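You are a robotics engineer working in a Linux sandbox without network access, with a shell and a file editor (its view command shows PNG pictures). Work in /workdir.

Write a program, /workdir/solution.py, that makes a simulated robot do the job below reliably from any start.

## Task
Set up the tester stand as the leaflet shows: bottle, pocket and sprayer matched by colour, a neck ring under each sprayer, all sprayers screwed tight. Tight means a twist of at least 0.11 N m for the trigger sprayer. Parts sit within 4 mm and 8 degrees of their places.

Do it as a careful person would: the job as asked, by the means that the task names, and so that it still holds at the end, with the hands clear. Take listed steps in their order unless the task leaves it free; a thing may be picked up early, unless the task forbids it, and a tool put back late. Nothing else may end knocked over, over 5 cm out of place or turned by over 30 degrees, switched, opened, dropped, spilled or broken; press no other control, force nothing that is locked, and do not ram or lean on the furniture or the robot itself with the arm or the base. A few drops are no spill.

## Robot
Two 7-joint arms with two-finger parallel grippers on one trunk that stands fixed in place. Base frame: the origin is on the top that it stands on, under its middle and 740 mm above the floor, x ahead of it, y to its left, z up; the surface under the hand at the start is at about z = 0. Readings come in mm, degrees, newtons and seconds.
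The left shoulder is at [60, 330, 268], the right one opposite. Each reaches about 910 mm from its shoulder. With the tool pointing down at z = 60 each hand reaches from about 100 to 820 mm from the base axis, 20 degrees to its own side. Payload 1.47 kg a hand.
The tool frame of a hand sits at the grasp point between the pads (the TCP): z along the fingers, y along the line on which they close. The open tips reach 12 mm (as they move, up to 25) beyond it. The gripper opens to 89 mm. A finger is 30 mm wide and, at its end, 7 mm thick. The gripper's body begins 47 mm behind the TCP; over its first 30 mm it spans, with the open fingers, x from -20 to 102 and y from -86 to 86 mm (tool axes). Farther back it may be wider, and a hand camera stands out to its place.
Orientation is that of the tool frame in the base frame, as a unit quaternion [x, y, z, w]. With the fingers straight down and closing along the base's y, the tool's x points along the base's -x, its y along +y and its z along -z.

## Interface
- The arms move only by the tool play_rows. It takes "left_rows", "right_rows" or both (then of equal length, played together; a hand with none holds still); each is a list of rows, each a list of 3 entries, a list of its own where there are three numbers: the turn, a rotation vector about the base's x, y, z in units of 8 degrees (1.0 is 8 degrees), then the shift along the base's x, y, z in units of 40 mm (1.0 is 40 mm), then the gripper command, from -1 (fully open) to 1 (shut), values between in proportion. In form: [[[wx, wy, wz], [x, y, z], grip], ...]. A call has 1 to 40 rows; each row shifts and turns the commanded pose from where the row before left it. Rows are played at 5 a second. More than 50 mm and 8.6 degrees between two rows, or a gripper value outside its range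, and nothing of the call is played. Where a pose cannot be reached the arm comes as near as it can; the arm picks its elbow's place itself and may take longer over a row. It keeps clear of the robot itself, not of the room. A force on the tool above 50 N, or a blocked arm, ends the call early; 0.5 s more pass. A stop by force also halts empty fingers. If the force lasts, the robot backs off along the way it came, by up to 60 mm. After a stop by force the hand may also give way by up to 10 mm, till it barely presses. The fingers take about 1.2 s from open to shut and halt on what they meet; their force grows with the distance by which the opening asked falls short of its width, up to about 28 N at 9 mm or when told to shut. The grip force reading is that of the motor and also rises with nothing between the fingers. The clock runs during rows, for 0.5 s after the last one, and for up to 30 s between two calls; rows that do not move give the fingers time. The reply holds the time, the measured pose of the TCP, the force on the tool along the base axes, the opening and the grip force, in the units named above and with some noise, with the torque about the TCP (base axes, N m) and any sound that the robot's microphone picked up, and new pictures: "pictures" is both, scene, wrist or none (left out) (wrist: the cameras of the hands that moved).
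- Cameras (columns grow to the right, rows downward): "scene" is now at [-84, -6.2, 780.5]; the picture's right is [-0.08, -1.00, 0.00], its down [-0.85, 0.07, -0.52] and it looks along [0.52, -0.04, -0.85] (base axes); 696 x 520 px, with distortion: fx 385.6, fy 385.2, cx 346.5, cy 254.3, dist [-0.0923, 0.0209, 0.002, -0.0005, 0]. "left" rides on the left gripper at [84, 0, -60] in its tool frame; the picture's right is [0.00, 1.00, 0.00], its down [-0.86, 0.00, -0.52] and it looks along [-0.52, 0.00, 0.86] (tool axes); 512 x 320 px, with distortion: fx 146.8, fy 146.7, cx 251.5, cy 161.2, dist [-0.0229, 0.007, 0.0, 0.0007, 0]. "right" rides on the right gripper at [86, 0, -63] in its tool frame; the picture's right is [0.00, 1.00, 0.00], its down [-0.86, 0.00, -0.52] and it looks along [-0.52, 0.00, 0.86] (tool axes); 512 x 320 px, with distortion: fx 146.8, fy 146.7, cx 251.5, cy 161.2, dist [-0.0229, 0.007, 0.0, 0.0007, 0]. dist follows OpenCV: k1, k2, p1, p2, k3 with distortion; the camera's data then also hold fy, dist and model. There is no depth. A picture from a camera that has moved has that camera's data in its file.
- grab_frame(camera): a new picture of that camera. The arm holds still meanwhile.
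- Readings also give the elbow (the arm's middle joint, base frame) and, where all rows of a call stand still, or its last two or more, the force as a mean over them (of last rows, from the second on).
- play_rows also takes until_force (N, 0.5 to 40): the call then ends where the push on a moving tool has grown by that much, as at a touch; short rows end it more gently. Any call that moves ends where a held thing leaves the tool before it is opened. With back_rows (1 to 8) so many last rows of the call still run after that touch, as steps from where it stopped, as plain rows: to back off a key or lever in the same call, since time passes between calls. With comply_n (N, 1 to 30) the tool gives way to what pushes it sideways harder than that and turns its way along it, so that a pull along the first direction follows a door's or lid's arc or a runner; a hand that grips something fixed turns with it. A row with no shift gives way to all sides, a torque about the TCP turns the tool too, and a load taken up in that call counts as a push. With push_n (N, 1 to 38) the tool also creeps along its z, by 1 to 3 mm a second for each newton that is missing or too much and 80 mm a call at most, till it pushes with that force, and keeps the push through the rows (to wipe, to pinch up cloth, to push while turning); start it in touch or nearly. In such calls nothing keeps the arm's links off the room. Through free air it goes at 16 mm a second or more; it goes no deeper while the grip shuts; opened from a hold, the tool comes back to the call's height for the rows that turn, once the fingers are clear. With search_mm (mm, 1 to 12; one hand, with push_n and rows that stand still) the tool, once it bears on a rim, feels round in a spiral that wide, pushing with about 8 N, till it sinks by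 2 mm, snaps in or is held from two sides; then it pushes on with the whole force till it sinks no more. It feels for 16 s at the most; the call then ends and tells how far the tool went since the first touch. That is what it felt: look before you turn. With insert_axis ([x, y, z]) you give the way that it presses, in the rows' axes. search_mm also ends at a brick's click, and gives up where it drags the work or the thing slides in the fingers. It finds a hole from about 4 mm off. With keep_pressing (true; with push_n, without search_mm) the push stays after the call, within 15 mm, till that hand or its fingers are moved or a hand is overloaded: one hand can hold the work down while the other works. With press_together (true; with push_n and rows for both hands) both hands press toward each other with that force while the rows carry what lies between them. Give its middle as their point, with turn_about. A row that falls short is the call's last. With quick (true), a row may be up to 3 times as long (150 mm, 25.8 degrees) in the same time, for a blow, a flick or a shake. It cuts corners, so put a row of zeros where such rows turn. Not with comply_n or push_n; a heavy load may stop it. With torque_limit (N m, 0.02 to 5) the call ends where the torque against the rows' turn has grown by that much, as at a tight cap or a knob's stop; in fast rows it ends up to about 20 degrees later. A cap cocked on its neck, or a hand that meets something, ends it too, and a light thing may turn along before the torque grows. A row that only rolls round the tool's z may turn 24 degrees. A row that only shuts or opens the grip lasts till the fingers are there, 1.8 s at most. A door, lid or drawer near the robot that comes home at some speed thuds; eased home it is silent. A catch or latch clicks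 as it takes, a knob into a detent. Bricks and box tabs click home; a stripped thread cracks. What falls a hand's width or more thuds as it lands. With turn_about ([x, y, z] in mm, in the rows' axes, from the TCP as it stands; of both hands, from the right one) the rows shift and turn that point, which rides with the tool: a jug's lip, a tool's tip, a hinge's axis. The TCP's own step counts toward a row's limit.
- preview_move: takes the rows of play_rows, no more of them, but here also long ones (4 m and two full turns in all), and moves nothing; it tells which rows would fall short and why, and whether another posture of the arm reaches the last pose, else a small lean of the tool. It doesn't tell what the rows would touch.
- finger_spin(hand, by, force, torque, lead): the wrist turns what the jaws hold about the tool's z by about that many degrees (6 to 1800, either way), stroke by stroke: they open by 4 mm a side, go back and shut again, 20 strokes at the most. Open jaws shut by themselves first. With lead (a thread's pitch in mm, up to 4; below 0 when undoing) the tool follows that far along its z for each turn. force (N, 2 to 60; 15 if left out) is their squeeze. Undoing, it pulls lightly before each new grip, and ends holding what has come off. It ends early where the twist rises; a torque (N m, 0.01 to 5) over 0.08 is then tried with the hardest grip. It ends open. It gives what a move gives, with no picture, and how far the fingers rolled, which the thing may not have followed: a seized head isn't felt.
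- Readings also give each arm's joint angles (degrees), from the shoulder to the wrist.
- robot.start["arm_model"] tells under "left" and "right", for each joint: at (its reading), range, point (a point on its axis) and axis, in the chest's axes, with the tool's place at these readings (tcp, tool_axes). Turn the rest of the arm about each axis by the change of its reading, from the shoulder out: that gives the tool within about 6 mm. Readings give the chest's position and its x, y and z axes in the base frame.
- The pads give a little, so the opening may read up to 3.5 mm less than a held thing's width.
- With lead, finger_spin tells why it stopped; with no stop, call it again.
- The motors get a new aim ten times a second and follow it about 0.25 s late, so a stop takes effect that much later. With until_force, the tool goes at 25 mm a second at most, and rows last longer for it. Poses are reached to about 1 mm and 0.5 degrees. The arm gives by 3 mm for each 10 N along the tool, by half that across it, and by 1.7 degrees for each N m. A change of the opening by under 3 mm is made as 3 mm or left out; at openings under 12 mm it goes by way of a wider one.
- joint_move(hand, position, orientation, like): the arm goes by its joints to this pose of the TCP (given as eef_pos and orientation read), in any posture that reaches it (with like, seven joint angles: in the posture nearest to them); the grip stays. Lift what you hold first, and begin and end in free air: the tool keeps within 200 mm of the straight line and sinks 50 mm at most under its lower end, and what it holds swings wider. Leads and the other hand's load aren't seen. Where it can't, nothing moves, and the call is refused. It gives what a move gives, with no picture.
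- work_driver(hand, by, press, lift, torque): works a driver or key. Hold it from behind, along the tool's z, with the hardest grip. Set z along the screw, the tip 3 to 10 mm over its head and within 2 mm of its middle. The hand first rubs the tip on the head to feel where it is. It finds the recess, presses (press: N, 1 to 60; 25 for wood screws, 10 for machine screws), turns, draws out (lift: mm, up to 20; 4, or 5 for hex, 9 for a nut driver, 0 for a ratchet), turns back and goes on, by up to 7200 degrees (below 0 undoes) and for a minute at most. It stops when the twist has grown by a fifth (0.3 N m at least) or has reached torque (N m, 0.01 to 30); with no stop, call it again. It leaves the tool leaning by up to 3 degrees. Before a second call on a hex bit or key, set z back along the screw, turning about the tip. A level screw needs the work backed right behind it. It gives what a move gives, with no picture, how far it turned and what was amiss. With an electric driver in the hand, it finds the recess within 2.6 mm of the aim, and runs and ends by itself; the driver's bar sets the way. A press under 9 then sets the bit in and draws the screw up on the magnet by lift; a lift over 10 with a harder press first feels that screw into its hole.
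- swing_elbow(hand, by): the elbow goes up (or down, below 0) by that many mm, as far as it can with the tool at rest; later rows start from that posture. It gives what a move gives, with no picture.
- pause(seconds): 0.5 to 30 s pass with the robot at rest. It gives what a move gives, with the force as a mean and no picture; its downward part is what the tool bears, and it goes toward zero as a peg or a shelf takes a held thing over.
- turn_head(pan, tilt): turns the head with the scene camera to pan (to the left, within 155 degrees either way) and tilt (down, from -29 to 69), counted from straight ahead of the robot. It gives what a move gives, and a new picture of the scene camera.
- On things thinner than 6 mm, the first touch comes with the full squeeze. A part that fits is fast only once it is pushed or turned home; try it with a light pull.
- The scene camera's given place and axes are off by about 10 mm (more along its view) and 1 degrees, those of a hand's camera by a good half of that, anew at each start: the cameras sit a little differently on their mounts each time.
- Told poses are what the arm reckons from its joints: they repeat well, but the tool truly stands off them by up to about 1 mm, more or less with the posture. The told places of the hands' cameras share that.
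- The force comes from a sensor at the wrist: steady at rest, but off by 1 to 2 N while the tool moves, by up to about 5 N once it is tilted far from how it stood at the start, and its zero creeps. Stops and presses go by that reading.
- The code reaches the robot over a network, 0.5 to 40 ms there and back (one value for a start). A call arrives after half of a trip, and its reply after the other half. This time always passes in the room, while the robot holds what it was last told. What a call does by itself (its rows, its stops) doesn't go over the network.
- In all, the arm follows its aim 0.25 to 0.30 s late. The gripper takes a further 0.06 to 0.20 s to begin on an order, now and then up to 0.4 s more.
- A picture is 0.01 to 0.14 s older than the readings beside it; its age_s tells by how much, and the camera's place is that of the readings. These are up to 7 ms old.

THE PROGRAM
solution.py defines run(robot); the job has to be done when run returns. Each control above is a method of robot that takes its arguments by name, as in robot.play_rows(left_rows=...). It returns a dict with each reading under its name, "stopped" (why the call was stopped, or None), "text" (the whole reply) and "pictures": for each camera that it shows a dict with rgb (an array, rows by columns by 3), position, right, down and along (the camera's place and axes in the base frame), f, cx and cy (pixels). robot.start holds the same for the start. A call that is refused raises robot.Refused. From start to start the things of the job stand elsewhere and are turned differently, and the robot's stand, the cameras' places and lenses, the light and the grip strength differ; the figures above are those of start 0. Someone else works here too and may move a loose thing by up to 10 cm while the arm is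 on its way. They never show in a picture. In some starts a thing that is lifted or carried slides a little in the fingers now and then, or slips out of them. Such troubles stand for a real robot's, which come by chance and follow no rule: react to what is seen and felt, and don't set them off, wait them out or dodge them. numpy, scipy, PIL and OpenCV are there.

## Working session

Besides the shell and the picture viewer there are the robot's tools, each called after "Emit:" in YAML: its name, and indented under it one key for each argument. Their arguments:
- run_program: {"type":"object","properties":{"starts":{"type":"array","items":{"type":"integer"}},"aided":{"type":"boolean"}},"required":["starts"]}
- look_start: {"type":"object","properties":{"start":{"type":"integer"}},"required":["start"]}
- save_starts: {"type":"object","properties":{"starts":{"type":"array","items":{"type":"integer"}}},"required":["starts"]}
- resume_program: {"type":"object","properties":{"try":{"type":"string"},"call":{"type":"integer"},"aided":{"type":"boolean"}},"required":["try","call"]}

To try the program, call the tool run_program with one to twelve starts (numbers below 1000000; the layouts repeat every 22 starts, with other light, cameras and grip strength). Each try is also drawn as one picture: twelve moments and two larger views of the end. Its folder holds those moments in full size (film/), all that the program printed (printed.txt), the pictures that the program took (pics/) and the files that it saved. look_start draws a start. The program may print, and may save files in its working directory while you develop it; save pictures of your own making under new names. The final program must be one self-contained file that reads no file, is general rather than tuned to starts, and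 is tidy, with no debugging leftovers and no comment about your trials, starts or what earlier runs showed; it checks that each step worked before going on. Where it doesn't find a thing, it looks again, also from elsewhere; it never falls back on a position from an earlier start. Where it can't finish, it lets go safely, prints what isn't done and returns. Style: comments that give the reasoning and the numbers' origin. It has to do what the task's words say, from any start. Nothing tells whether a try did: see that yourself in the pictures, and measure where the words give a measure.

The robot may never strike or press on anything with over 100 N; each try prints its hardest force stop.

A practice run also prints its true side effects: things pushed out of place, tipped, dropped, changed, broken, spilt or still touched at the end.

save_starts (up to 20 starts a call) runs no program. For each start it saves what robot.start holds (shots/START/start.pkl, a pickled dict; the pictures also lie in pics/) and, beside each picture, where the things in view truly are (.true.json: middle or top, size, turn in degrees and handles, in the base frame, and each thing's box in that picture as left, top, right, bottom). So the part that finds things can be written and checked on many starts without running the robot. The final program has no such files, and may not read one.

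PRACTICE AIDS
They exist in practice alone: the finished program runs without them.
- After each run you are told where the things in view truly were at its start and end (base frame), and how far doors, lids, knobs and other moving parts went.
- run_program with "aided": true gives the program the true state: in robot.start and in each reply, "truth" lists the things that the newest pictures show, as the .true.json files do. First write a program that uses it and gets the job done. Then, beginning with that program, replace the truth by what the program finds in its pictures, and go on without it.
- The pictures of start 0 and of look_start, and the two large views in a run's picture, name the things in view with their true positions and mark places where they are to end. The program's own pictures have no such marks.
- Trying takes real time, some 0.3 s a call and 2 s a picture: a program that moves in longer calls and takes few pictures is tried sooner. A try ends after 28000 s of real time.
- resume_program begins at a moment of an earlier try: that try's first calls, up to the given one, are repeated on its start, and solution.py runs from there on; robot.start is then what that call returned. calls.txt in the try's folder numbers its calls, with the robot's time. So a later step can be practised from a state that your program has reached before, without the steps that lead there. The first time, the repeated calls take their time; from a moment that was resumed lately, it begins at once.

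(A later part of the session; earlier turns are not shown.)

```bash
cd /workdir/dev; cat s8_hands.py
```

```text
from s7_bench import *  #DEV

# ---------------------------------------------------------------- picking up and handing over

# The tool's pose in the thing's frame, and whether the thing can be put in its place with this grasp.
Grasp = collections.namedtuple('Grasp', 'pose width cost placing')
Pick = collections.namedtuple('Pick', 'hand grasp opening')
BACK = shift(z=-80)     # from here the hand camera has the grasp point in the middle of its picture
# How far each kind goes down from where it first meets its place.
ENTRY = {'bottle': POCKET_DEPTH, 'ring': MOUTH - SHOULDER, 'sprayer': TUBE + 3, 'post': SOCKET_DEPTH,
         'sign': SIGN_DEPTH}
HOVER = 12.0


def grasps_at(tips, approach, closing, width, yaws=(0,), tilts=(0,), cost=0.0, placing=False):
    """Grasps with the fingertips at tips, turned about the thing's z, and tilted both ways about the closing line.

    Tilted, the leading corner of a finger (30 mm wide) keeps that depth and moves toward the middle.
    """
    grasps = []
    for yaw, tilt, side in itertools.product(yaws, {*tilts, *np.negative(tilts)}, (1, -1)):
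        axes, slope = np.eye(4), math.sin(math.radians(tilt))
        axes[:3, :3] = np.c_[np.cross(closing, approach) * side, closing * side, approach]
        pose = turn(Z, yaw) @ at(tips, axes) @ shift(12 * slope, 0, -15 * abs(slope)) @ turn(Y, tilt)
        grasps.append(Grasp(pose @ shift(z=-tip_depth(width)), width, cost + abs(tilt) / 15, placing))
    return grasps


@functools.cache
def grasps_of(kind):
    """Tilted grasps reach under the rack, and near an arm's foot, where its elbow cannot fold enough."""
    half_round, both_sides = range(0, 180, 15), (0, 180)
    if kind == 'bottle':        # by the neck; by the body if it has fallen over
        return (grasps_at(Z * (SHOULDER + 3), -Z, Y, 24, half_round, (0, 20, 35), placing=True)
                + grasps_at((12, 0, 70), X, Y, 63.4, both_sides, (0, 30, 45))
                + grasps_at((0, 12, 70), Y, X, 42, both_sides, (0, 30, 45)))
    if kind == 'ring':          # upright, upside down and on its side
        return (grasps_at(Z * 3, -Z, Y, 39.5, half_round, (0, 15, 28), placing=True)
                + grasps_at(Z * 3, -Z, Y, 39.5, half_round, (45, 58))
                + grasps_at(Z * 15, Z, Y, 40.7, half_round, (0, 35, 45, 58)))
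    if kind == 'sprayer':
        # With the camera at the nozzle's end, the trigger would hide the tube.
        grasps = [grasp for grasp in grasps_at(Z * 29, -Z, Y, 26, placing=True) if grasp.pose[0, 0] > 0]
        for z, yaw, beyond in itertools.product((-30, -52, -74, -95), (0, 25, -25, 45, -45), (12, 7)):
            grasps += grasps_at((0, beyond, z), Y, X, 4.2, (yaw, yaw + 180), (0, 20, 40, 60),
                                abs(yaw) / 12 + abs(z + 45) / 50 + 6 / beyond)
        for side, beyond in itertools.product((1, -1), (9, 2)):     # by the head, only to draw it into the open
            grasps += grasps_at((-8.4, beyond * side, 41), Y * side, X, 76, (0,), (0, 20, 40, 60), 6 + 4 / beyond)
            grasps += grasps_at((19, beyond * side, 27), Y * side, Z, 53.5, (0,), (0, 20, 40), 7 + 4 / beyond)
        return grasps
    if kind == 'post':
        grasps = [grasp for end in (1, -1) for grasp in grasps_at(Z * 92 * end, -Z * end, Y, 16, (0, 90), placing=True)]
        for z in (0, 35, -35, 70, -70):
            grasps += grasps_at((5, 0, z), X, Y, 16, range(0, 360, 90), (0, 25, 45), abs(z) / 40)
        return grasps
    return (grasps_at(Z * 57, -Z, X, 4.6, tilts=(0, 20, 40, 55), placing=True)
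            + grasps_at((7, 0, 10), X, Y, 24.7, both_sides, (0, 30, 45)))


def points_down(tool, within):
    return lean(tool) > 180 - within


def off_the_table(tool, opening):
    return (carried_points(opening, None, 4.0) @ tool[2, :3]).min() + tool[2, 3] > 2.3


def untidiness(thing):
    """The rank of the way in which the thing lies; a way that is not listed ranks last."""
    ups = [unit(up) for up, _ in rests_of(thing)]
    near = [any((thing.pose @ alike)[2, :3] @ up > 0.95 for alike in ALIKE[thing.kind]) for up in ups]
    return (near + [True]).index(True)


def handiest_rest(thing, grip, opening):
    """The rank and pose of the handiest way in which the thing can be set down with this grip."""
    for rank, (up, _) in enumerate(rests_of(thing)):
        rest = resting(thing.shape, up)
        rest = min((rest @ alike for alike in ALIKE[thing.kind]), key=lambda pose: (pose @ inverse(grip))[2, 2])
        if points_down(rest @ inverse(grip), 66) and off_the_table(rest @ inverse(grip), opening):
            return rank, rest
    return math.inf, None


def strain(joints):
    """Grows as the last joint nears its limit, the elbow folds up or straightens, or the wrist straightens."""
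    return ((joints[6] / 130) ** 2 + max(joints[3] - 152, 0) / 6 + max(55 - joints[3], 0) / 15
            + max(25 - abs(joints[5]), 0) / 10)


def rights(thing, grasp):
    """Whether a bottle, ring or sign that has fallen over can be set down in a handier way with this grasp."""
    return (thing.kind in ('bottle', 'ring', 'sign')
            and handiest_rest(thing, inverse(grasp.pose), grasp.width)[0] < untidiness(thing))


class Hands:
    """Gets a thing into a hand that can put it in its place."""

    def __init__(self, bench):
        self.bench, self.robot = bench, bench.robot
        self.grasp = None       # how the thing in hand was gripped
        self.righting = False   # whether it was gripped only to be set down the right way up
        self.tried = []         # tool poses that were tried in this step and have not got it done
        DEBUG.hands = self  #DEV

    # ------------------------------------------------------------ planning

    def times_tried(self, tool):
        return sum(apart(tool, pose) < 15 and angle_between(tool, pose) < 12 for pose in self.tried)

    def picks(self, hand, thing):
        """The grasps for which the hand has room and which its arm can reach, best first."""
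        arm, space, ranked = self.robot.arms[hand], self.bench.space(hand, thing), []
        for grasp in grasps_of(thing.kind):
            tool = thing.pose @ grasp.pose
            joints = arm.posture(tool) if points_down(tool, 68) and off_the_table(tool, grasp.width) else None
            for spare in () if joints is None else (22, 12):
                opening = min(grasp.width + spare, WIDE)
                gap = space.gap(moved(tool, carried_points(opening, None, 4.0)), enough=12)
                if gap > 3.5:
                    cost = grasp.cost + 15 / min(gap, 12) + 20 / spare + strain(joints) + 1.5 * self.times_tried(tool)
                    ranked.append((cost, Pick(hand, grasp, opening)))
                if gap >= 12:
                    break
        return [pick for _, pick in sorted(ranked, key=lambda entry: entry[0])]

    def with_a_way(self, hand, thing, picks):
        """Those of picks to which the hand has a free way."""
        start, itself = self.robot.joints(hand), Space(self.robot.arms[hand], [thing])
        space, everything = self.bench.space(hand, thing), self.bench.space(hand)
        for pick in picks:
            tool = thing.pose @ pick.grasp.pose
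            way = itself.fits(tool, pick.opening, 1.5) and everything.route(start, tool @ BACK, pick.opening)
            if way and space.follow(way.joints, leg(tool @ BACK, tool), pick.opening, 3) is not None:
                yield pick

    def placement(self, hand, thing, grip, goals):
        """Of the poses in which the thing may end, the one that this hand and grip reach most easily. Or None."""
        arm, options = self.robot.arms[hand], []
        for goal in goals:
            tool = goal @ inverse(grip)
            above = raised(tool, ENTRY[thing.kind] + HOVER)
            joints = arm.posture(above) if points_down(tool, 70) else None
            if joints is not None:
                options.append((strain(joints), joints, leg(above, tool), goal))
        arm_parts = self.bench.parked_parts(other(hand))
        # The fingers go close by the things that carry the place.
        for _, joints, poses, goal in sorted(options, key=lambda option: option[0]):
            hosts = [host for host in self.bench.known() if np.linalg.norm((host.pose - goal)[:2, 3]) < 15]
            if self.bench.space(hand, thing, *hosts, arm_parts=arm_parts).follow(joints, poses, 50, 6) is not None:
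                return goal
        return None

    def meetings(self, giver, thing, grip, opening, goals):
        """Ways for the other hand to take the thing over and place it, as (the giver's pose, the taker's pick)."""
        bench, taker, arms = self.bench, other(giver), self.robot.arms
        alone = Space(arms[taker], [Thing('hand', hand_shape(round(opening)), inverse(grip))])
        picks = [Pick(taker, grasp, grasp.width + 24) for grasp in grasps_of(thing.kind) if grasp.placing and not grasp.cost]
        picks = [pick for pick in picks if alone.fits(pick.grasp.pose, pick.opening, 4, table=False)
                 and self.placement(taker, thing, inverse(pick.grasp.pose), goals) is not None]
        # The farther apart the two hands, the better.
        picks.sort(key=lambda pick: -round(apart(pick.grasp.pose, inverse(grip)), -1))
        space = bench.space(giver, thing)
        for place, pick in itertools.product(MEETING_PLACES, picks[:4]):
            # The two tools make a V, each leaning toward its own side, with the giver's camera uppermost.
            tools = inverse(grip), pick.grasp.pose
            half = math.acos(np.clip(tools[0][:3, 2] @ tools[1][:3, 2], -1, 1)) / 2
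            wanted = [(0, -arms[hand].side * math.sin(half), -math.cos(half)) for hand in (giver, taker)]
            square = turn(Rotation.align_vectors(wanted + [Z], [tools[0][:3, 2], tools[1][:3, 2], tools[0][:3, 0]],
                                                 (1, 1, 0.01))[0].as_rotvec(degrees=True))
            for swing in MEETING_SWINGS:
                pose = shift(*place) @ swing @ square @ shift(*-(tools[0] + tools[1])[:3, 3] / 2)
                give, take = (pose @ tool for tool in tools)
                giving, ready = arms[giver].posture(give), arms[taker].posture(take @ BACK)
                if (giving is None or ready is None or max(strain(giving), strain(ready)) > 2 or self.times_tried(give)
                        or not space.admits([giving], opening, 20, thing.put(grip))):
                    continue
                room = bench.space(taker, thing, arm_parts=[MAST, *arms[giver].parts(giving, give, opening)])
                if (room.follow(ready, leg(take @ BACK, take), pick.opening, 4) is not None
                        and arms[giver].track(giving, leg(give, give @ BACK))):
                    yield give, pick

    def choose(self, things, goals):
        """The thing and pick that lead to one of goals in the fewest steps."""
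        picks = functools.cache(self.picks)

        def options(suits):
            for thing in things:
                for hand in self.bench.hands_for(thing.middle()):
                    suited = (pick for pick in picks(hand, thing) if suits(thing, pick.grasp))
                    for pick in itertools.islice(self.with_a_way(hand, thing, suited), 8):
                        yield thing, pick, inverse(pick.grasp.pose)

        for thing, pick, grip in options(lambda thing, grasp: grasp.placing):
            if self.placement(pick.hand, thing, grip, goals) is not None:
                return thing, pick
        for thing, pick, _ in options(rights):
            return thing, pick
        for thing, pick, grip in options(lambda thing, grasp: not grasp.placing):
            if any(self.meetings(pick.hand, thing, grip, pick.grasp.width, goals)):
                return thing, pick
        for thing, pick, _ in options(lambda thing, grasp: True):       # to move it to a better spot
            return thing, pick
        raise Trouble(f'no hand can get at the {things[0].name}')

    def way_out(self, hand, thing):
        """Where to go, just off the table, before rising: a sprayer may lie partly under the rack."""
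        space, lifted = self.bench.space(hand), raised(self.robot.pose(hand), 10)
        if lean(thing.pose) < 30:
            return lifted
        options = []
        for distance, azimuth in [(0, 0), *itertools.product((40, 80, 130), range(0, 360, 30))]:
            aside = shift(*moved(turn(Z, azimuth), X * distance)) @ lifted
            poses = leg(lifted, aside, 8) + leg(aside, raised(aside, 170), 12)
            if space.arm.track(self.robot.joints(hand), poses[::3]):
                crowding = space.crowding(poses, self.robot.opening(hand), 6, self.bench.load(hand))
                options.append((crowding + distance / 2, aside))
        DEBUG.log('  way out', sorted((round(c), (a - lifted)[:2, 3].round().tolist()) for c, a in options)[:3])  #DEV
        return min(options, key=lambda option: option[0])[1] if options else lifted

    # ------------------------------------------------------------ doing

    def grip(self, hand, thing, grasp):
        """Goes in from BACK, the last of it by touch, and shuts the fingers."""
        robot, tool = self.robot, thing.pose @ grasp.pose
        robot.go(hand, tool @ shift(z=-42), exact=True)
        if robot.touch(hand, tool, 5) and apart(robot.pose(hand), tool) > 3:
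            robot.go(hand, tool @ BACK)
            raise Trouble(f'the {hand} hand touched something on its way to the {thing.name}')
        opening = robot.asked[hand]
        robot.open_to(hand, max(grasp.width - 12, 0))       # 9 mm short of the width gives the full force
        DEBUG.log('  gripped', thing.name, robot.opening(hand), robot.force(hand), (inverse(robot.pose(hand)) @ tool)[:3, 3])  #DEV
        # The pads give by up to 3.5 mm.
        if not max(grasp.width - 5, 0.5) < robot.opening(hand) < grasp.width + 4:
            robot.open_to(hand, opening)
            robot.go(hand, tool @ BACK)
            raise Trouble(f'the {hand} hand did not get hold of the {thing.name}')
        # Shutting, the pads draw the thing to the middle between them and turn it square to them.
        missed = inverse(robot.pose(hand)) @ tool
        self.grasp = grasp
        self.bench.grips[hand] = thing, twist(np.r_[missed[:3, 3], rotvec(missed)] * (1, 0, 1, 0, 1, 0)) @ inverse(grasp.pose)

    def take(self, things, goals):
        """Grips one of things and tells with which hand. It looks again on arrival, as things get moved."""
        bench, robot = self.bench, self.robot
        for _ in range(5):
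            if all(thing.pose is None for thing in things):
                bench.seek(things[0])
            thing, (hand, grasp, opening) = self.choose([thing for thing in things if thing.pose is not None], goals)
            DEBUG.tag = 'pick'; DEBUG.log('pick', thing.name, hand, (thing.pose @ grasp.pose)[:3, 3], f'tilt {180 - lean(thing.pose @ grasp.pose):.0f}', opening, grasp.cost)  #DEV
            planned = thing.pose
            self.tried.append(planned @ grasp.pose)
            robot.open_to(hand, opening)
            bench.travel(hand, planned @ grasp.pose @ BACK)
            views = [robot.view(hand)]
            if not bench.refresh(views, thing):
                self.tried.pop()
                bench.find(views, around(planned[:3, 3], 300))
            elif offset(thing, planned, thing.pose) < 10 and bench.space(hand, thing).fits(thing.pose @ grasp.pose, opening, 2):
                self.righting = rights(thing, grasp)
                self.grip(hand, thing, grasp)
                return hand
        raise Trouble(f'the {thing.name} was never where it had been seen')

    def pick_up(self, things, goals):
        hand = self.take(things, goals)
        robot, thing = self.robot, self.bench.grips[hand][0]
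        aside = self.way_out(hand, thing)
        robot.go(hand, raised(robot.pose(hand), 10))
        if apart(robot.pose(hand), aside) > 5 and robot.touch(hand, aside, 8):
            raise Trouble(f'the {thing.name} did not come free')
        if thing.kind == 'sprayer' and lean(thing.pose) < 30:       # its tube hangs in the rack
            robot.go(hand, raised(robot.pose(hand), TUBE + 5))
        return hand

    def let_go(self, hand):
        self.bench.known()
        del self.bench.grips[hand]
        self.robot.open_to(hand, min(self.robot.opening(hand) + 20, WIDE))
        self.robot.go(hand, self.robot.pose(hand) @ shift(z=-60))

    def hand_over(self, giver, goals):
        """Tells whether there was a way."""
        bench, robot, taker = self.bench, self.robot, other(giver)
        thing, grip = bench.grips[giver]
        bench.park(taker)
        space = bench.space(giver)
        for give, pick in self.meetings(giver, thing, grip, robot.opening(giver), goals):
            if bench.route(giver, give, space):
                break
        else:
            return False
        DEBUG.tag = 'over'; DEBUG.log('hand over', thing.name, give[:3, 3])  #DEV
        self.tried.append(give)
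        robot.open_to(taker, pick.opening)
        bench.travel(giver, give)
        for _ in range(3):
            ready = robot.pose(giver) @ bench.grips[giver][1] @ pick.grasp.pose @ BACK
            bench.travel(taker, ready)
            bench.measure(giver, robot.view(taker), ACROSS_HAND)
            bench.known()
            if apart(thing.pose @ pick.grasp.pose @ BACK, ready) < 10:
                break
        self.grip(taker, thing, pick.grasp)
        self.let_go(giver)
        bench.park(giver)
        return True

    def set_down(self, hand):
        """Puts the held thing on a free spot that both hands reach with ease, or an upright sprayer in the rack."""
        bench, robot = self.bench, self.robot
        thing, grip = bench.grips[hand]
        space, rest = bench.space(hand), handiest_rest(thing, grip, robot.opening(hand))[1]
        if rest is None:
            hover = TUBE + HOVER
            poses = [hole for hole in bench.rack_holes() if space.gap(moved(hole, [Z * 30])) > 25]
        else:
            hover, spots = 25, sorted(itertools.product(range(140, 580, 40), range(-520, 560, 40)),
                                      key=lambda spot: math.dist(spot, (260, 0)))
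            poses = (shift(*spot) @ turn(Z, yaw) @ rest for spot in spots for yaw in range(0, 360, 45))
            poses = (pose for pose in poses if space.gap(thing.put(pose).points(), enough=50) > 45)
        for tool in (pose @ inverse(grip) for pose in poses):
            joints = None if self.times_tried(tool) else space.arm.posture(tool)
            if joints is not None and strain(joints) < 2 and bench.route(hand, raised(tool, hover), space):
                DEBUG.log('set down', thing.name, (tool @ grip)[:3, 3], f'lean {lean(tool @ grip):.0f}')  #DEV
                self.tried.append(tool)
                bench.travel(hand, raised(tool, hover))
                robot.touch(hand, raised(tool, -1), 3)
                if apart(robot.pose(hand), tool) > 15:
                    raise Trouble(f'the {thing.name} met something on its way down')
                return self.let_go(hand)
        raise Trouble(f'there is no free spot for the {thing.name}')

    def fetch(self, things, goals):
        """Gives the hand that holds one of things, and the pose among goals in which it can put it."""
        bench = self.bench
        for _ in range(7):
            hand = next(iter(bench.grips), None) or self.pick_up(things, goals)
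            goal = self.placement(hand, *bench.grips[hand], goals) if self.grasp.placing else None
            if goal is not None:
                return hand, goal
            if self.grasp.placing or self.righting or not self.hand_over(hand, goals):
                self.set_down(hand)
        raise Trouble(f'no hand gets the {things[0].name} to its place')

    def recover(self):
        """After trouble: notes what has left the fingers, frees what is not carried and gets the hands some room."""
        bench, robot = self.bench, self.robot
        robot.call('pause', seconds=2)      # for what fell to come to rest
        bench.known()
        for hand in HANDS:
            if hand in bench.grips:
                robot.open_to(hand, robot.asked[hand])      # a stop halts the fingers; empty ones now shut
            if hand in bench.grips and not robot.holds(hand):
                DEBUG.log('  dropped', robot.pose(hand)[:3, 3], [(t['centre'], t['tilt']) for t in DEBUG.truth if bench.grips[hand][0].kind in t['name']])  #DEV
                bench.forget(bench.grips.pop(hand)[0])
            elif hand not in bench.grips and robot.holds(hand):
                robot.open_to(hand, min(robot.opening(hand) + 16, WIDE))
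        if len(bench.grips) == 2:       # the giver's grasp is the older one
            self.let_go(next(iter(bench.grips)))
        for hand in HANDS:
            if not bench.space(hand, arm_parts=[MAST]).fits(robot.pose(hand), robot.opening(hand), 10, bench.load(hand)):
                bench.back_off(hand)


# Hand-overs are made low and in front of the stand if there is room, so that little can fall far.
MEETING_PLACES = [(x, y, z) for z in (230, 320, 410) for x in (260, 350, 440) for y in (0, -110, 110)]
MEETING_SWINGS = [turn(Z, yaw) @ turn(Y, -pitch) @ turn(X, roll)
                  for pitch in (0, 30, -30, 60) for yaw, roll in ((0, 0), (0, 20), (0, -20), (25, 0), (-25, 0))]
```

```bash
cd /workdir/dev; cat s7_bench.py
```

```text
from s6_search import *  #DEV

# ---------------------------------------------------------------- what the robot knows of the table

# The turns after which each kind looks and fits as before.
HALF_TURNS = [turn(Z, yaw) for yaw in (0, 180)]
ALIKE = {'bottle': HALF_TURNS, 'sign': HALF_TURNS, 'ring': [turn(Z, yaw) for yaw in range(0, 360, 15)],
         'post': [turn(Z, yaw) @ turn(X, flip) for yaw in range(0, 360, 90) for flip in (0, 180)],
         'sprayer': [np.eye(4)]}
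# How each kind can lie, the handiest way first: which direction of its own is up, and after how much
# yaw it looks the same again.
USUAL_RESTS = {'stand': [(Z, 360)], 'leaflet': [(Z, 360)], 'rack': [(Z, 180)], 'bottle': [(Z, 180)],
               'ring': [(Z, 1)], 'sprayer': [((0, 1, -0.04), 360), ((0, -1, -0.04), 360)],
               'post': [(X, 180)], 'sign': [(Z, 180)]}
ODD_RESTS = {'bottle': [(X, 360), (Y, 360)], 'ring': [((1, 0, -0.17), 360), (-Z, 1)], 'post': [(Z, 90)],
             'sign': [((1, 0, -0.16), 360)]}
# What has fallen onto something else may lie any way up: 160 directions, spread by the golden angle.
ANY_REST = [(moved(turn(Z, 137.5 * k), (math.sqrt(1 - z * z), 0, z)), 360)
            for k, z in enumerate(np.linspace(-0.995, 0.995, 160))]
# A thing that is there has over half of its outline on edges; a wrong guess has up to about 0.4.
THERE, GONE = 0.45, 0.3
# The pads fix a held thing along their closing line; it can slide across them and swing between them.
IN_HAND, ACROSS_HAND = (1, 0.3, 1, 0.3, 1, 0.5), (2, 0.7, 2, 3, 3, 2)
SLIDES = [np.zeros(6)] + [np.eye(6)[axis] * amount for axis, amounts in (
    (2, (3, 6, 9, 13)), (4, (4, -4, 9, -9, 15, -15, 24, -24)), (0, (4, -4, 8, -8))) for amount in amounts]
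# High views for the left hand, mirrored for the right: the spot from the stand's middle, azimuth and pitch.
SURVEY = (((0, 330), -90, 80), ((-40, 200), 180, 80), ((-20, 330), 90, 75), ((0, 0), 90, 70), ((0, 0), -90, 70))
ALL_OVER = [np.array([330.0, y, 0]) for y in (0, -300, 300, -560, 600)]
GUARD = 20      # the robot's own guard keeps its arms about this much farther apart than their balls need


def other(hand):
    return HANDS[1 - HANDS.index(hand)]


def rests_of(thing):
    return USUAL_RESTS[thing.kind] + ODD_RESTS.get(thing.kind, [])


def play_of(thing):
    square = abs(wrap(lean(thing.pose), 90 if thing.kind == 'post' else 360)) < 0.1
    return STANDING if square else LYING


def around(point, reach):
    middle = np.clip(point[:2], *np.transpose(TABLE))
    return tuple((max(low, value - reach), min(high, value + reach)) for value, (low, high) in zip(middle, TABLE))


class Bench:
    """The things as last seen, the looking that finds them and the moves that keep clear of them."""

    def __init__(self, robot):
        self.robot = robot
        self.stand, self.rack = Thing('stand', stand_shape()), Thing('rack', rack_shape())
        self.leaflet = Thing('leaflet', leaflet_shape())
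        self.bottles = {colour: Thing('bottle', bottle_shape(colour), colour=colour) for colour in COLOURS}
        self.sprayers = {colour: Thing('sprayer', sprayer_shape(colour), colour=colour) for colour in COLOURS}
        self.rings = [Thing('ring', ring_shape()) for _ in COLOURS]
        self.post, self.sign = Thing('post', post_shape()), Thing('sign', sign_shape())
        # In the order of the search: what is found is masked, so the large and the coloured come first.
        self.things = [self.stand, self.leaflet, self.rack, *reversed(self.bottles.values()), *self.rings,
                       self.post, *reversed(self.sprayers.values()), self.sign]
        self.fixed = {self.stand, self.rack, self.leaflet}      # with what has been put in its place
        self.grips = {}         # for each hand that holds something: the thing and its pose in the tool frame
        self.last_seen = {}     # the pose of each thing when it went missing
        self.bound_for = {}     # the pose to which each thing was being carried
        self.random = np.random.default_rng(0)
        DEBUG.bench = self  #DEV

    def known(self, *without):
        for hand, (thing, grip) in self.grips.items():
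            thing.pose = self.robot.pose(hand) @ grip
        return [thing for thing in self.things if thing.pose is not None and thing not in without]

    def forget(self, thing):
        self.last_seen[thing], thing.pose = thing.pose, None
        self.fixed.discard(thing)

    def hands_for(self, point):
        return sorted(HANDS, key=lambda hand: np.linalg.norm(self.robot.arms[hand].foot - point))

    def rack_holes(self):
        """The poses in which a sprayer can hang in the rack."""
        return [] if self.rack.pose is None else [self.rack.pose @ shift(0, y, RACK_TOP) @ half
                                                  for y in RACK_HOLES for half in HALF_TURNS]

    # ------------------------------------------------------------ moving

    def load(self, hand):
        return self.grips[hand][0].put(self.grips[hand][1]) if hand in self.grips else None

    def parked_parts(self, hand):
        arm = self.robot.arms[hand]
        return [MAST, *arm.parts(arm.parked, arm.tool(arm.parked), WIDE, GUARD)]

    def space(self, hand, *without, arm_parts=None):
        """The room for a hand. The other arm counts as parked unless it holds something."""
        if arm_parts is None:
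            arm_parts = self.robot.parts(other(hand)) if other(hand) in self.grips else self.parked_parts(other(hand))
        return Space(self.robot.arms[hand], self.known(*without, *self.grips.get(hand, ())[:1]) + arm_parts)

    def route(self, hand, goal, space):
        return space.route(self.robot.joints(hand), goal, self.robot.opening(hand), self.load(hand))

    def back_off(self, hand):
        """Moves the hand some 70 mm, by touch, in the direction in which it has most room."""
        robot, space = self.robot, self.space(hand, arm_parts=self.robot.parts(other(hand)))
        start, opening, load, options = robot.pose(hand), robot.opening(hand), self.load(hand), []
        # Some of the directions are drawn by lot, so that a way that was refused is not planned again.
        for direction in [Z, -start[:3, 2], *unit(self.random.normal(size=(12, 3)) + Z)]:
            poses = leg(start, shift(*70 * direction) @ start, 12)
            postures = space.arm.track(robot.joints(hand), poses)
            if postures and direction[2] > -0.1:
                options.append((100 * space.crowding(poses, opening, 5, load) + space.crowding(poses[-1:], opening, 40, load)
                                + 1e3 * (not space.admits(postures[-1:], opening, 3, load)) + self.random.random(), poses[-1]))
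        if options:
            DEBUG.log('  back off', hand, (min(options, key=lambda option: option[0])[1] - start)[:3, 3], min(option[0] for option in options))  #DEV
            robot.touch(hand, min(options, key=lambda option: option[0])[1], 8)

    def move(self, hand, goal, space):
        """Goes to goal. Where there is no way, or the robot balks, it backs off and plans anew."""
        for _ in range(4):
            try:
                if way := self.route(hand, goal, space):
                    return self.robot.travel(hand, way)
                DEBUG.log('  no way', hand, goal[:3, 3])  #DEV
            except Balked:
                DEBUG.log('  balked', hand, sys.exc_info()[1])  #DEV
                pass
            self.back_off(hand)
        raise Trouble(f'the {hand} hand has no free way to where it is needed')

    def park(self, hand):
        aside = self.robot.arms[hand].tool(self.robot.arms[hand].parked)
        if apart(self.robot.pose(hand), aside) > 20:
            self.move(hand, aside, self.space(hand, arm_parts=self.robot.parts(other(hand))))

    def travel(self, hand, goal):
        if other(hand) not in self.grips:
            self.park(other(hand))
        self.move(hand, goal, self.space(hand))

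    def view_from(self, hand, spot, distance, azimuth, pitch, floor=OVERHEAD):
        """A list of one picture from about there, with all of the hand above floor; empty if it cannot get there."""
        space, inward = self.space(hand), unit((self.robot.arms[hand].foot - spot) * (1, 1, 0))
        for nearer, swung in ((0, 0), (0, 25), (0, -25), (70, 0), (-70, 0), (140, 0), (140, 30), (140, -30)):
            pose = viewpoint(spot + nearer * inward, distance, azimuth + swung, pitch)
            pose = raised(pose, max(floor - moved(pose, carried_points(WIDE, None, 10.0))[:, 2].min(), 0))
            if self.route(hand, pose, space):
                with contextlib.suppress(Trouble):
                    self.travel(hand, pose)
                    return [self.robot.view(hand)]
        return []

    # ------------------------------------------------------------ finding

    def settle(self, thing, pose, views, reaches=(5, 4, 3, 2, 1.5)):
        """The thing fitted from pose on to the six views that show most of it, and how well it matches."""
        guess, others = thing.put(pose), self.known(thing)
        views = sorted(views, key=lambda view: -len(view.outline(guess, others)[0]))[:6]
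        fit(views, [guess], others, play_of(guess), reaches)
        # Two things cannot be in one place.
        shared = np.mean(Space(None, others + [MAST]).tree.query(guess.points(), distance_upper_bound=2)[0] < 2)
        return guess.pose, match(views, guess, others)[0] * (shared < 0.15 or pose is self.bound_for.get(thing))

    def choose(self, thing, guesses, views, *reaches):
        """Gives the thing the best of these poses, if the views bear it out."""
        results = [self.settle(thing, guess, views, *reaches) for guess in guesses]
        pose, quality = max(results, key=lambda result: result[1])
        DEBUG.log('find', thing.name, thing.put(pose).middle(), f'lean {lean(pose):.0f}', np.array([q for _, q in results]), DEBUG.off(self.robot, thing.put(pose)))  #DEV
        # Much of the rack may be under sprayers that are not yet known.
        thing.pose = pose if quality > (GONE if thing is self.rack else THERE) else None

    def find(self, views, area=TABLE, fallen=False):
        """Searches the views for the things that are missing."""
        for thing in self.things:
            if thing is self.sprayers[COLOURS[-1]] and self.rack.pose is not None:
                for sprayer in reversed(self.sprayers.values()):
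                    if sprayer.pose is None:
                        self.choose(sprayer, self.rack_holes(), views)
            if thing.pose is None:
                # The scan tells the leaflet's yaw poorly, so more of its guesses are tried.
                guesses = scan(views, thing, rests_of(thing) if fallen else USUAL_RESTS[thing.kind], self.known(), area,
                               24 if thing is self.leaflet else 10 if fallen else 5)
                self.choose(thing, guesses + [poses[thing] for poses in (self.last_seen, self.bound_for) if thing in poses], views)

    def calibrate(self, views, reaches):
        """The stand has sharp edges and a known size, so views of it from several sides tell the cameras' errors."""
        cameras = list({view.camera: None for view in views})
        fit(views, [self.stand], self.known(self.stand), STANDING, reaches, cameras=cameras)

    def find_stand(self, first_guess):
        """Looks from both hands at first_guess and, if need be, all over the table; gives the pictures."""
        for spot in [first_guess, *ALL_OVER[:3]]:
            views = [view for hand, side in zip(HANDS, (1, -1)) for (x, y), azimuth, pitch in SURVEY
                     for view in self.view_from(hand, spot + (x, y * side, 0), 430, azimuth * side, pitch, 320)]
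            for guess in scan(views, self.stand, USUAL_RESTS['stand'], [], TABLE, 3) if views else ():
                self.stand.pose = guess
                self.calibrate(views, (10, 8, 6, 4, 3, 2, 1.5))
                if match(views, self.stand, [])[0] > THERE:
                    return views
                self.stand.pose = None
                for view in views:
                    view.camera.error = np.eye(4)
        raise Trouble('the stand was not found')

    def survey(self):
        """Looks the table over from above, corrects the cameras and finds the things."""
        robot = self.robot
        for hand in HANDS:      # over the leaflet, 265 mm tall, which has not been found yet
            robot.asked[hand] = WIDE
            robot.go(hand, raised(robot.pose(hand), max(380 - robot.pose(hand)[2, 3], 0)))
        for hand in HANDS:
            self.park(hand)
        scene = robot.view('scene')
        rough = scan([scene], self.stand, USUAL_RESTS['stand'], [], TABLE, 1)[0]
        views = self.find_stand(rough[:3, 3])
        if offset(self.stand, rough, self.stand.pose) < 60:
            # The head camera saw the stand at rough; it is turned and shifted so as to see it where it is.
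            scene.camera.error = inverse(scene.told) @ self.stand.pose @ inverse(rough) @ scene.told
            fit([scene], [self.stand], [], FIXED, (8, 6, 4, 3, 2, 1.5), cameras=[scene.camera])
        self.find(views + [scene])
        # Only near views tell a camera's shift from its tilt.
        for hand in reversed(HANDS):
            for azimuth, pitch in ((180, 60), (0, 75)):
                views += self.view_from(hand, self.stand.pose[:3, 3], 230, azimuth, pitch,
                                        90 if len(self.known()) == len(self.things) else OVERHEAD)
        self.calibrate(views, (4, 3, 2, 1.5))
        fit([scene], [self.stand], [], FIXED, cameras=[scene.camera])
        for thing in self.known(self.stand):
            thing.pose = self.settle(thing, thing.pose, views + [scene])[0]
        DEBUG.log('stand', self.stand.pose[:3, 3], heading(self.stand.pose), *[np.r_[c.error[:3, 3], rotvec(c.error) * 10] for c in robot.cameras.values()])  #DEV
        for thing in self.things:       # what is not known might be knocked over
            with contextlib.suppress(Trouble):
                self.seek(thing)

    def seek(self, thing):
        """Looks for a thing from three sides if it is missing: where it last was, at the rack, then all over."""
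        spots = [thing.put(self.last_seen[thing]).middle()] if thing in self.last_seen else []
        spots += [self.rack.middle()] if self.rack.pose is not None and thing.kind == 'sprayer' else []
        for spot in spots + ALL_OVER:
            if thing.pose is not None:
                return
            DEBUG.tag = 'seek'  #DEV
            spot = np.r_[np.clip(spot[0], 150, 560), spot[1], 20]
            hand = self.hands_for(spot)[0]
            self.robot.open_to(hand, WIDE)
            floor = 320 if self.leaflet.pose is None else OVERHEAD
            views = [view for azimuth in (70, 180, -70) for view in self.view_from(hand, spot, 320, azimuth, 60, floor)]
            if views:
                self.refresh(views)     # its fall may have moved others
                self.find(views, around(spot, 350), fallen=True)
            if views and thing.pose is None and thing in self.last_seen:
                guesses = scan(views, thing, ANY_REST, self.known(), around(spot, 170), 30, 200)
                self.choose(thing, guesses, views, (10, 8, 6, 5, 4, 3, 2, 1.5))
        if thing.pose is None:
            raise Trouble(f'the {thing.name} was not found')

    def refresh(self, views, target=None):
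        """Checks the loose things in new pictures and corrects target; tells whether all were where they had been."""
        lost = []
        for thing in self.known(*self.fixed, *(held for held, _ in self.grips.values())):
            seen, others = thing.put(thing.pose), self.known(thing)
            if thing is target or match(views, thing, others)[1] > 80:
                # From one side, a bottle's outline says little about its yaw.
                play = (5, 5, 0.7, 1.5, 1.5, 0.4 if thing.kind == 'bottle' else 5)
                fit(views, [seen], others, np.minimum(play_of(thing), play), (5, 4, 3, 2, 1.5))
                quality = match(views, seen, others)[0]
                DEBUG.log('  see', thing.name, seen.middle() - thing.middle(), quality, DEBUG.off(self.robot, seen)) if thing is target or quality < 0.4 else 0  #DEV
                if quality < (THERE if thing is target else GONE):
                    lost.append(thing)
                elif thing is target:
                    thing.pose = seen.pose
        for thing in lost:
            self.forget(thing)
        return not lost

    def measure(self, hand, view, play):
        """Finds how the held thing sits in the fingers, where it may have slid or swung."""
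        thing, grip = self.grips[hand]
        tool, others, results = self.robot.pose(hand), self.known(thing), []
        for slide in SLIDES:
            seen = thing.put(tool @ twist(slide) @ grip)
            fit([view], [seen], others, play, (3, 2, 1.5, 1.5), frame=tool @ shift(z=10))
            # Its weight draws it out along the fingers; any other slide has to be much plainer to be believed.
            doubt = 0.02 if slide[2] else 0.14 * any(slide)
            results.append((match([view], seen, others)[0] - doubt, seen.pose))
            if results[-1][0] > 0.58:
                break
        quality, pose = max(results, key=lambda result: result[0])
        DEBUG.log('  held', thing.name, (inverse(tool) @ pose)[:3, 3] - grip[:3, 3], rotvec(inverse(tool) @ pose @ inverse(grip)), quality, len(results), DEBUG.off(self.robot, thing), DEBUG.off(self.robot, thing.put(pose)))  #DEV
        if quality < GONE or not self.robot.holds(hand):
            raise Trouble(f'the {thing.name} is not to be seen in the {hand} hand')
        self.grips[hand] = thing, inverse(tool) @ pose
```

```bash
cd /workdir/dev; cat s5_motion.py s0_debug.py s2_shapes.py
```

```text
from s3_view import *  #DEV
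from s4_arm import *  #DEV

# ---------------------------------------------------------------- planning and making moves

WALL = 740.0        # nothing of the robot goes farther ahead: the wall stands behind the table
OVERHEAD = 185.0    # on longer ways all stays above a standing bottle, wherever one may have been put
SWING_STEP = np.array([3, 3, 3, 3, 6, 6, 12])     # degrees of each joint that move the hand some 25 mm
# Detours: the shoulder leans back and the elbow folds, which draws the hand in; the wrist keeps its tilt.
BENDS = [np.array([0, -back, 0, fold, 0, back - fold, 0]) for back, fold in ((8, 0), (15, 10), (25, 28), (38, 45))]
Way = collections.namedtuple('Way', 'rise swings goal joints')


def leg(start, goal, stride=34.0):
    """One tool pose a row, straight from start (left out) to goal, easing in and out."""
    way, swing = (goal - start)[:3, 3], rotvec(inverse(start) @ goal)
    # A row may turn 8.6 degrees and go 50 mm.
    count = math.ceil(max(np.linalg.norm(way) / stride, np.linalg.norm(swing) / 7.5)) + 2
    speed = np.minimum(np.minimum(np.arange(count) + 1, count - np.arange(count)), 3)
    return [shift(*way * part) @ start @ turn(swing, part) for part in np.cumsum(speed) / speed.sum()]


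def raised(pose, height):
    return shift(z=height) @ pose


class Space:
    """The room that one arm has among things that stand still. A load's pose is in the tool frame."""

    def __init__(self, arm, things):
        self.arm, self.tree = arm, cKDTree(np.vstack([thing.points() for thing in things]))

    def gap(self, points, radii=0.0, enough=30.0):
        return np.min(self.tree.query(points, distance_upper_bound=enough + np.max(radii))[0] - radii)

    def fits(self, pose, opening, margin, load=None, table=True):
        """Whether the hand and its load keep margin from all things, and stay off the table and the wall."""
        points = moved(pose, carried_points(opening, load, 4.0 if margin < 8 else 10.0))
        inside = points[:, 2].min() > 1 and points[:, 0].max() < WALL
        return (inside or not table) and self.gap(points, enough=margin) >= margin

    def crowding(self, poses, opening, margin, load=None):
        """A measure of how far, and with how much of them, the hand and its load come within margin of things."""
        points = np.vstack([moved(pose, carried_points(opening, load, 4.0)) for pose in poses])
        return np.sum(np.maximum(margin - self.tree.query(points, distance_upper_bound=margin)[0], 0) ** 2)

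    def admits(self, postures, opening, margin, load=None):
        """Whether the whole arm is clear of all things and of itself in these postures."""
        arm, column, lower = self.arm, slice(len(COLUMN)), slice(-len(LOWER_ARM), None)
        for posture in postures[::-1]:
            balls, radii, pose = arm.balls(posture), arm.radii, arm.tool(posture)
            hand = moved(pose, carried_points(opening, load, 10.0))
            near = np.vstack([np.c_[hand, np.full(len(hand), 3.0)], np.c_[balls[lower], radii[lower]]])
            to_column = cdist(near[:, :3], balls[column]) - near[:, 3:] - radii[column]
            if (to_column.min() < 0 or np.min(balls[lower, 2] - radii[lower]) < 10
                    or np.max(balls[:, 0] + radii) > WALL + 40
                    or self.gap(balls[column.stop:], radii[column.stop:]) < 10
                    or not self.fits(pose, opening, margin, load)):
                return False
        return True

    def follow(self, joints, poses, opening, margin, load=None):
        """The joints after rows through poses, or None where the arm falls short or comes too near."""
        postures = self.arm.track(joints, poses)
        return postures[-1] if postures and self.admits(postures[1:], opening, margin, load) else None

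    def route(self, joints, goal, opening, load=None):
        """A way to goal: straight if it is near, else rows up, a swing of the joints and rows down. Or None."""
        arm, start = self.arm, self.arm.tool(joints)
        if apart(start, goal) < 130 and angle_between(start, goal) < 40:
            after = self.follow(joints, leg(start, goal), opening, 3, load)
            if after is not None:
                return Way(np.eye(4), [], goal, after)
        if arm.posture(goal) is None or not self.fits(goal, opening, 3, load):
            return None
        points = carried_points(opening, load, 10.0)
        hang = max(-(points @ pose[2, :3]).min() for pose in (start, goal))
        ends = []
        for height in OVERHEAD + hang + np.array([0, 30, 60, 90, 125, 170]):
            first, last = (pose if pose[2, 3] >= height else arm.drawn_in(raised(pose, height - pose[2, 3]))
                           for pose in (start, goal))
            over = arm.posture(last)
            if over is None or not (self.fits(first, opening, 15, load) and self.fits(last, opening, 15, load)):
                continue
            after = self.follow(over, leg(last, goal), opening, 3, load)
            high = None if after is None else self.follow(joints, leg(start, first), opening, 1, load)
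            if high is None:
                break
            if swings := self.swing([high, over], opening, load):
                return Way(first @ inverse(start), swings, goal, after)
            ends.append((first, high, over, after))
        for bend, (first, high, over, after) in itertools.product(BENDS, ends[::2]):
            if swings := self.swing([high, high + bend, over + bend, over], opening, load):
                return Way(first @ inverse(start), swings, goal, after)
        return None

    def swing(self, corners, opening, load):
        """Postures for joint_move that lead through corners, or None."""
        swings = []
        for one, two in itertools.pairwise(corners):
            between = np.linspace(one, two, 2 + int(np.abs((two - one) / SWING_STEP).max()))
            if self.arm.slack(two) < 0 or not self.admits(between, opening, 15, load):
                return None
            # In swings of 70 degrees at most, joint_move has no cause to leave the way that was checked.
            swings += list(np.linspace(one, two, 2 + int(np.abs(two - one)[:6].max() / 70))[1:])
        return swings


def carried_points(opening, load, pitch):
    hand = hand_shape(round(opening)).cloud(pitch)[0]
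    return hand if load is None else np.vstack([hand, load.points(pitch)])


class Robot:
    """The robot's controls, in poses and millimetres."""

    def __init__(self, controls):
        self.controls, self.reading = controls, controls.start
        self.arms = {hand: Arm(hand, controls.start) for hand in HANDS}
        self.cameras = {name: Camera() for name in ('scene', *HANDS)}
        self.asked = {hand: self.opening(hand) for hand in HANDS}

    def call(self, control, **arguments):
        try:
            reply = getattr(self.controls, control)(**arguments)
        except self.controls.Refused as refusal:
            raise Balked(f'{control} was refused: {refusal}') from None
        if 'left_eef_pos' in reply:
            self.reading = reply
        DEBUG.truth = reply.get('truth', DEBUG.truth)  #DEV
        return reply

    def pose(self, hand):
        turned = Rotation.from_quat(self.reading[f'{hand}_orientation']).as_rotvec(degrees=True)
        return shift(*self.reading[f'{hand}_eef_pos']) @ turn(turned)

    def joints(self, hand):
        return np.array(self.reading[f'{hand}_joint angles'])

    def opening(self, hand):
        return self.reading[f'{hand}_grip_width']

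    def holds(self, hand):
        """Whether something keeps the fingers from the opening asked."""
        return self.opening(hand) > self.asked[hand] + 1.5

    def force(self, hand):
        return np.array(self.reading[f'{hand}_ft_force'])

    def torque(self, hand):
        return np.array(self.reading[f'{hand}_torque'])

    def wrench(self, hand):
        """Force and torque on the tool at rest."""
        readings = [self.call('pause', seconds=0.5) for _ in range(4)]
        return np.mean([[reading[f'{hand}_mean force'], reading[f'{hand}_torque']] for reading in readings], 0)

    def parts(self, *hands):
        return [MAST] + [part for hand in hands
                         for part in self.arms[hand].parts(self.joints(hand), self.pose(hand), self.opening(hand))]

    def view(self, camera):
        picture = self.call('grab_frame', camera=camera)['pictures'][camera]
        DEBUG.snap(camera, picture, self.reading, self); DEBUG.last = camera, picture  #DEV
        return View(picture, self.cameras[camera], self.parts(*HANDS))

    def play(self, hand, poses, rest=2, **options):
        """Goes through poses, one a row, and rests. Tells why it was stopped, if it was."""
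        grip = float(np.clip(1 - 2 * self.asked[hand] / WIDE, -1, 1))
        poses = [self.pose(hand), *poses]
        rows = [[(rotvec(b @ inverse(a)) / 8).tolist(), ((b - a)[:3, 3] / 40).tolist(), grip]
                for a, b in itertools.pairwise(poses + poses[-1:] * rest)]
        for first in range(0, len(rows), 40):
            stopped = self.call('play_rows', **{f'{hand}_rows': rows[first:first + 40]}, **options)['stopped']
            if stopped:
                return stopped
        return None

    def go(self, hand, goal, exact=False):
        """Goes straight through free air. With exact, what the arm lags behind is made good."""
        stopped = self.play(hand, leg(self.pose(hand), goal))
        if not stopped and exact and 0.3 < apart(self.pose(hand), goal) < 8:
            stopped = self.play(hand, [goal])
        if stopped:
            raise Trouble(f'the {hand} hand was {stopped}')
        if apart(self.pose(hand), goal) > 8:
            raise Balked(f'the {hand} hand fell short')

    def touch(self, hand, goal, force):
        """Goes straight and slowly toward goal, till the push has grown by force; tells whether it stopped."""
        return bool(self.play(hand, leg(self.pose(hand), goal, 5), rest=1, until_force=force))

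    def travel(self, hand, way):
        if way.rise[2, 3] > 1:
            self.go(hand, way.rise @ self.pose(hand))
        for posture in way.swings:
            pose = self.arms[hand].tool(posture)
            stopped = self.call('joint_move', hand=hand, position=pose[:3, 3].tolist(), like=posture.tolist(),
                                orientation=Rotation.from_matrix(pose[:3, :3]).as_quat().tolist())['stopped']
            if stopped:
                raise Trouble(f'the {hand} arm was stopped: {stopped}')
        if apart(self.pose(hand), way.goal) > 3 or not way.swings:
            self.go(hand, way.goal)

    def open_to(self, hand, opening):
        self.asked[hand] = opening
        self.play(hand, [], rest=3)


def viewpoint(target, distance, azimuth, pitch):
    """The tool pose whose camera looks at target along azimuth, pitch degrees below the level."""
    tool = turn(Z, azimuth) @ turn(Y, pitch - math.degrees(math.asin(SIGHT[2]))) @ DOWN
    return at(target - tool[:3, :3] @ (LENS + distance * SIGHT), tool)
import pickle as _pickle, time as _time, sys  #DEV
class DEBUG:  #DEV
    truth = []; n = 0; tag = ''; save = True; t0 = _time.time()  #DEV
    @classmethod  #DEV
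    def snap(c, cam, pic, last, robot):  #DEV
        if c.save: _pickle.dump(dict(pic=pic, state=c.state(robot), truth=c.truth, last={k: v for k, v in last.items() if k not in ('pictures', 'text')}), open(f'snap{c.n:03d}_{cam}_{c.tag}.pkl', 'wb'))  #DEV
        c.n += 1  #DEV
    @classmethod  #DEV
    def state(c, robot):  #DEV
        b = c.bench; b.known()  #DEV
        return dict(poses=[t.pose for t in b.things], cams={k: v.error for k, v in robot.cameras.items()}, grips={h: (b.things.index(t), g) for h, (t, g) in b.grips.items()}, fixed=[b.things.index(t) for t in b.fixed], asked=dict(robot.asked), grasp=c.hands.grasp and tuple(c.hands.grasp), screwed={b.things.index(t): a for t, a in c.job.screwed.items()}, start={k: robot.controls.start[k] for k in ('arm_model', 'chest position')})  #DEV
    @classmethod  #DEV
    def log(c, *a):  #DEV
        import numpy  #DEV
        print(f'[{c.n:3d} {_time.time() - c.t0:4.0f}s]', *(numpy.array2string(x, precision=2 if abs(x).max() < 3 else 1, suppress_small=True) if isinstance(x, numpy.ndarray) else f'{x:.2f}' if isinstance(x, float) else x for x in a), file=open('log.txt', 'a'))  #DEV
    @classmethod  #DEV
    def off(c, robot, thing):  #DEV
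        import numpy  #DEV
        t = [numpy.array(t['centre']) for t in c.truth if thing.kind in t['name']]  #DEV
        return '' if not t else 'off ' + numpy.array2string(min((thing.middle() - p for p in t), key=numpy.linalg.norm), precision=1, suppress_small=True)  #DEV
    saved = None  #DEV
    @classmethod  #DEV
    def wrap(c, controls):  #DEV
        if c.saved is None: return controls  #DEV
        import base64  #DEV
        c.saved = _pickle.loads(base64.b64decode(c.saved))  #DEV
        class Proxy:  #DEV
            start = {**controls.start, **c.saved['start']}  #DEV
            def __getattr__(self, name): return getattr(controls, name)  #DEV
        return Proxy()  #DEV
    @classmethod  #DEV
    def restore(c, job):  #DEV
        s, b = c.saved, job.bench  #DEV
        if s is None: return  #DEV
        import numpy  #DEV
        A = lambda p: None if p is None else numpy.array(p)  #DEV
        c.n = s['n']; b.survey = lambda: None  #DEV
        for t, p in zip(b.things, s['poses']): t.pose = A(p)  #DEV
        for k, e in s['cams'].items(): job.robot.cameras[k].error = A(e)  #DEV
        b.grips = {h: (b.things[i], A(g)) for h, (i, g) in s['grips'].items()}; b.fixed = {b.things[i] for i in s['fixed']}  #DEV
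        job.robot.asked = s['asked']; job.screwed = {b.things[i]: a for i, a in s.get('screwed', {}).items()}; job.hands.grasp = s['grasp'] and Grasp(A(s['grasp'][0]), *s['grasp'][1:])  #DEV
from s1_geom import *  #DEV

# ---------------------------------------------------------------- the things
# Sizes are measured from close pictures. Each thing's frame is the one it has on the finished
# stand, whose x runs from the front row to the back row.

SEATS = {'white': (-58, -58, 8), 'red': (-58, 58, 8), 'green': (58, -58, 38), 'blue': (58, 58, 38)}
POCKET_DEPTH, SOCKET_FLOOR, SOCKET_DEPTH = 33.7, 8.0, 36.6
SHOULDER, MOUTH = 126.0, 159.5      # heights on a bottle
TUBE, HEAD_TOP = 108.0, 54.0        # below and above the rim of a sprayer's collar
POST_LENGTH, SIGN_DEPTH = 250.0, 20.0
RACK_TOP, RACK_HOLES = 122.5, (-90, -30, 30, 90)


def pocket(a, b, depth, seat):
    """Walls 3.6 mm thick round an opening of a by b, bevelled inward at the top."""
    return hollow(oblong(a, b, 0), oblong(a + 7.2, b + 7.2, 0), oblong(a + 7.6, b + 7.6, depth),
                  oblong(a, b, depth - 3)) + seat


def stand_shape():
    return Shape(('slate', block(195, 230, 0, 8)), ('slate', block(70, 208, 8, 38, 58.7)),
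                 ('steel', pocket(17.4, 17.4, SOCKET_DEPTH, (0, 0, SOCKET_FLOOR))),
                 *((colour, pocket(45.6, 65.9, POCKET_DEPTH, seat)) for colour, seat in SEATS.items()))


def rack_shape():
    parts = [('steel', block(40, 250, 110.5, RACK_TOP))]
    for y in (-118, 118):
        parts += [('steel', block(40, 13, 4, 110.5, 0, y)), ('steel', block(70, 22, 0, 4, 0, y))]
    parts += [('dark', rod(9.7, RACK_TOP - 1, RACK_TOP + 0.1, 3) + (0, y, 0)) for y in RACK_HOLES]
    return Shape(*parts)


def leaflet_shape():
    """A board that leans back by 29 degrees, with the dark view from above at its lower right."""
    return Shape(('dark', moved(turn(Y, 29), block(4, 91, 26, 106, 0, -151))),
                 ('paper', moved(turn(Y, 29), block(3, 420, 0, 303))))


def bottle_shape(colour):
    body = solid(rounded(39, 60.5, 10, 0), rounded(42, 63.4, 11, 3), rounded(42, 63.4, 11, 95), circle(42, SHOULDER))
    neck = solid(circle(24, SHOULDER), circle(24, MOUTH), circle(18, MOUTH))
    return Shape((colour, body), ([colour] * 3 + ['dark'], neck), ('print', block(43, 39, 52, 91)))


def ring_shape():
    return Shape(('yellow', hollow(circle(33, 0), circle(40.7, 0), circle(34.5, 18), circle(26.3, 18))))


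def sprayer_shape(colour):
    head = [(-33.5, 36.6), (-14.6, 29.5), (19.2, 27.7), (29.7, 31.7), (27.6, 43.5), (14.1, HEAD_TOP), (-34, HEAD_TOP)]
    trigger = [(-28.7, 31), (-32, 8.8), (-40.1, -8.6), (-38, -9.8), (-27.9, 8.4), (-21, 31)]
    return Shape((colour, slab(head, 25.2)), (colour, rod(31.5, 0.5, 16.5)), ('white', rod(18, 16.5, 28, 3)),
                 ('white', rod(4.2, -TUBE, 0.5, 2)), ('white', slab(trigger, 10.5)),
                 ('white', block(12.4, 15.5, 38.2, 52.8, -40.2)))


def post_shape():
    return Shape(('post', block(16, 16, -POST_LENGTH / 2, POST_LENGTH / 2)))


def sign_shape():
    return Shape(('red', block(4.6, 130, 25, 89)), ('red', block(24.7, 24.7, 0, 25)))
```

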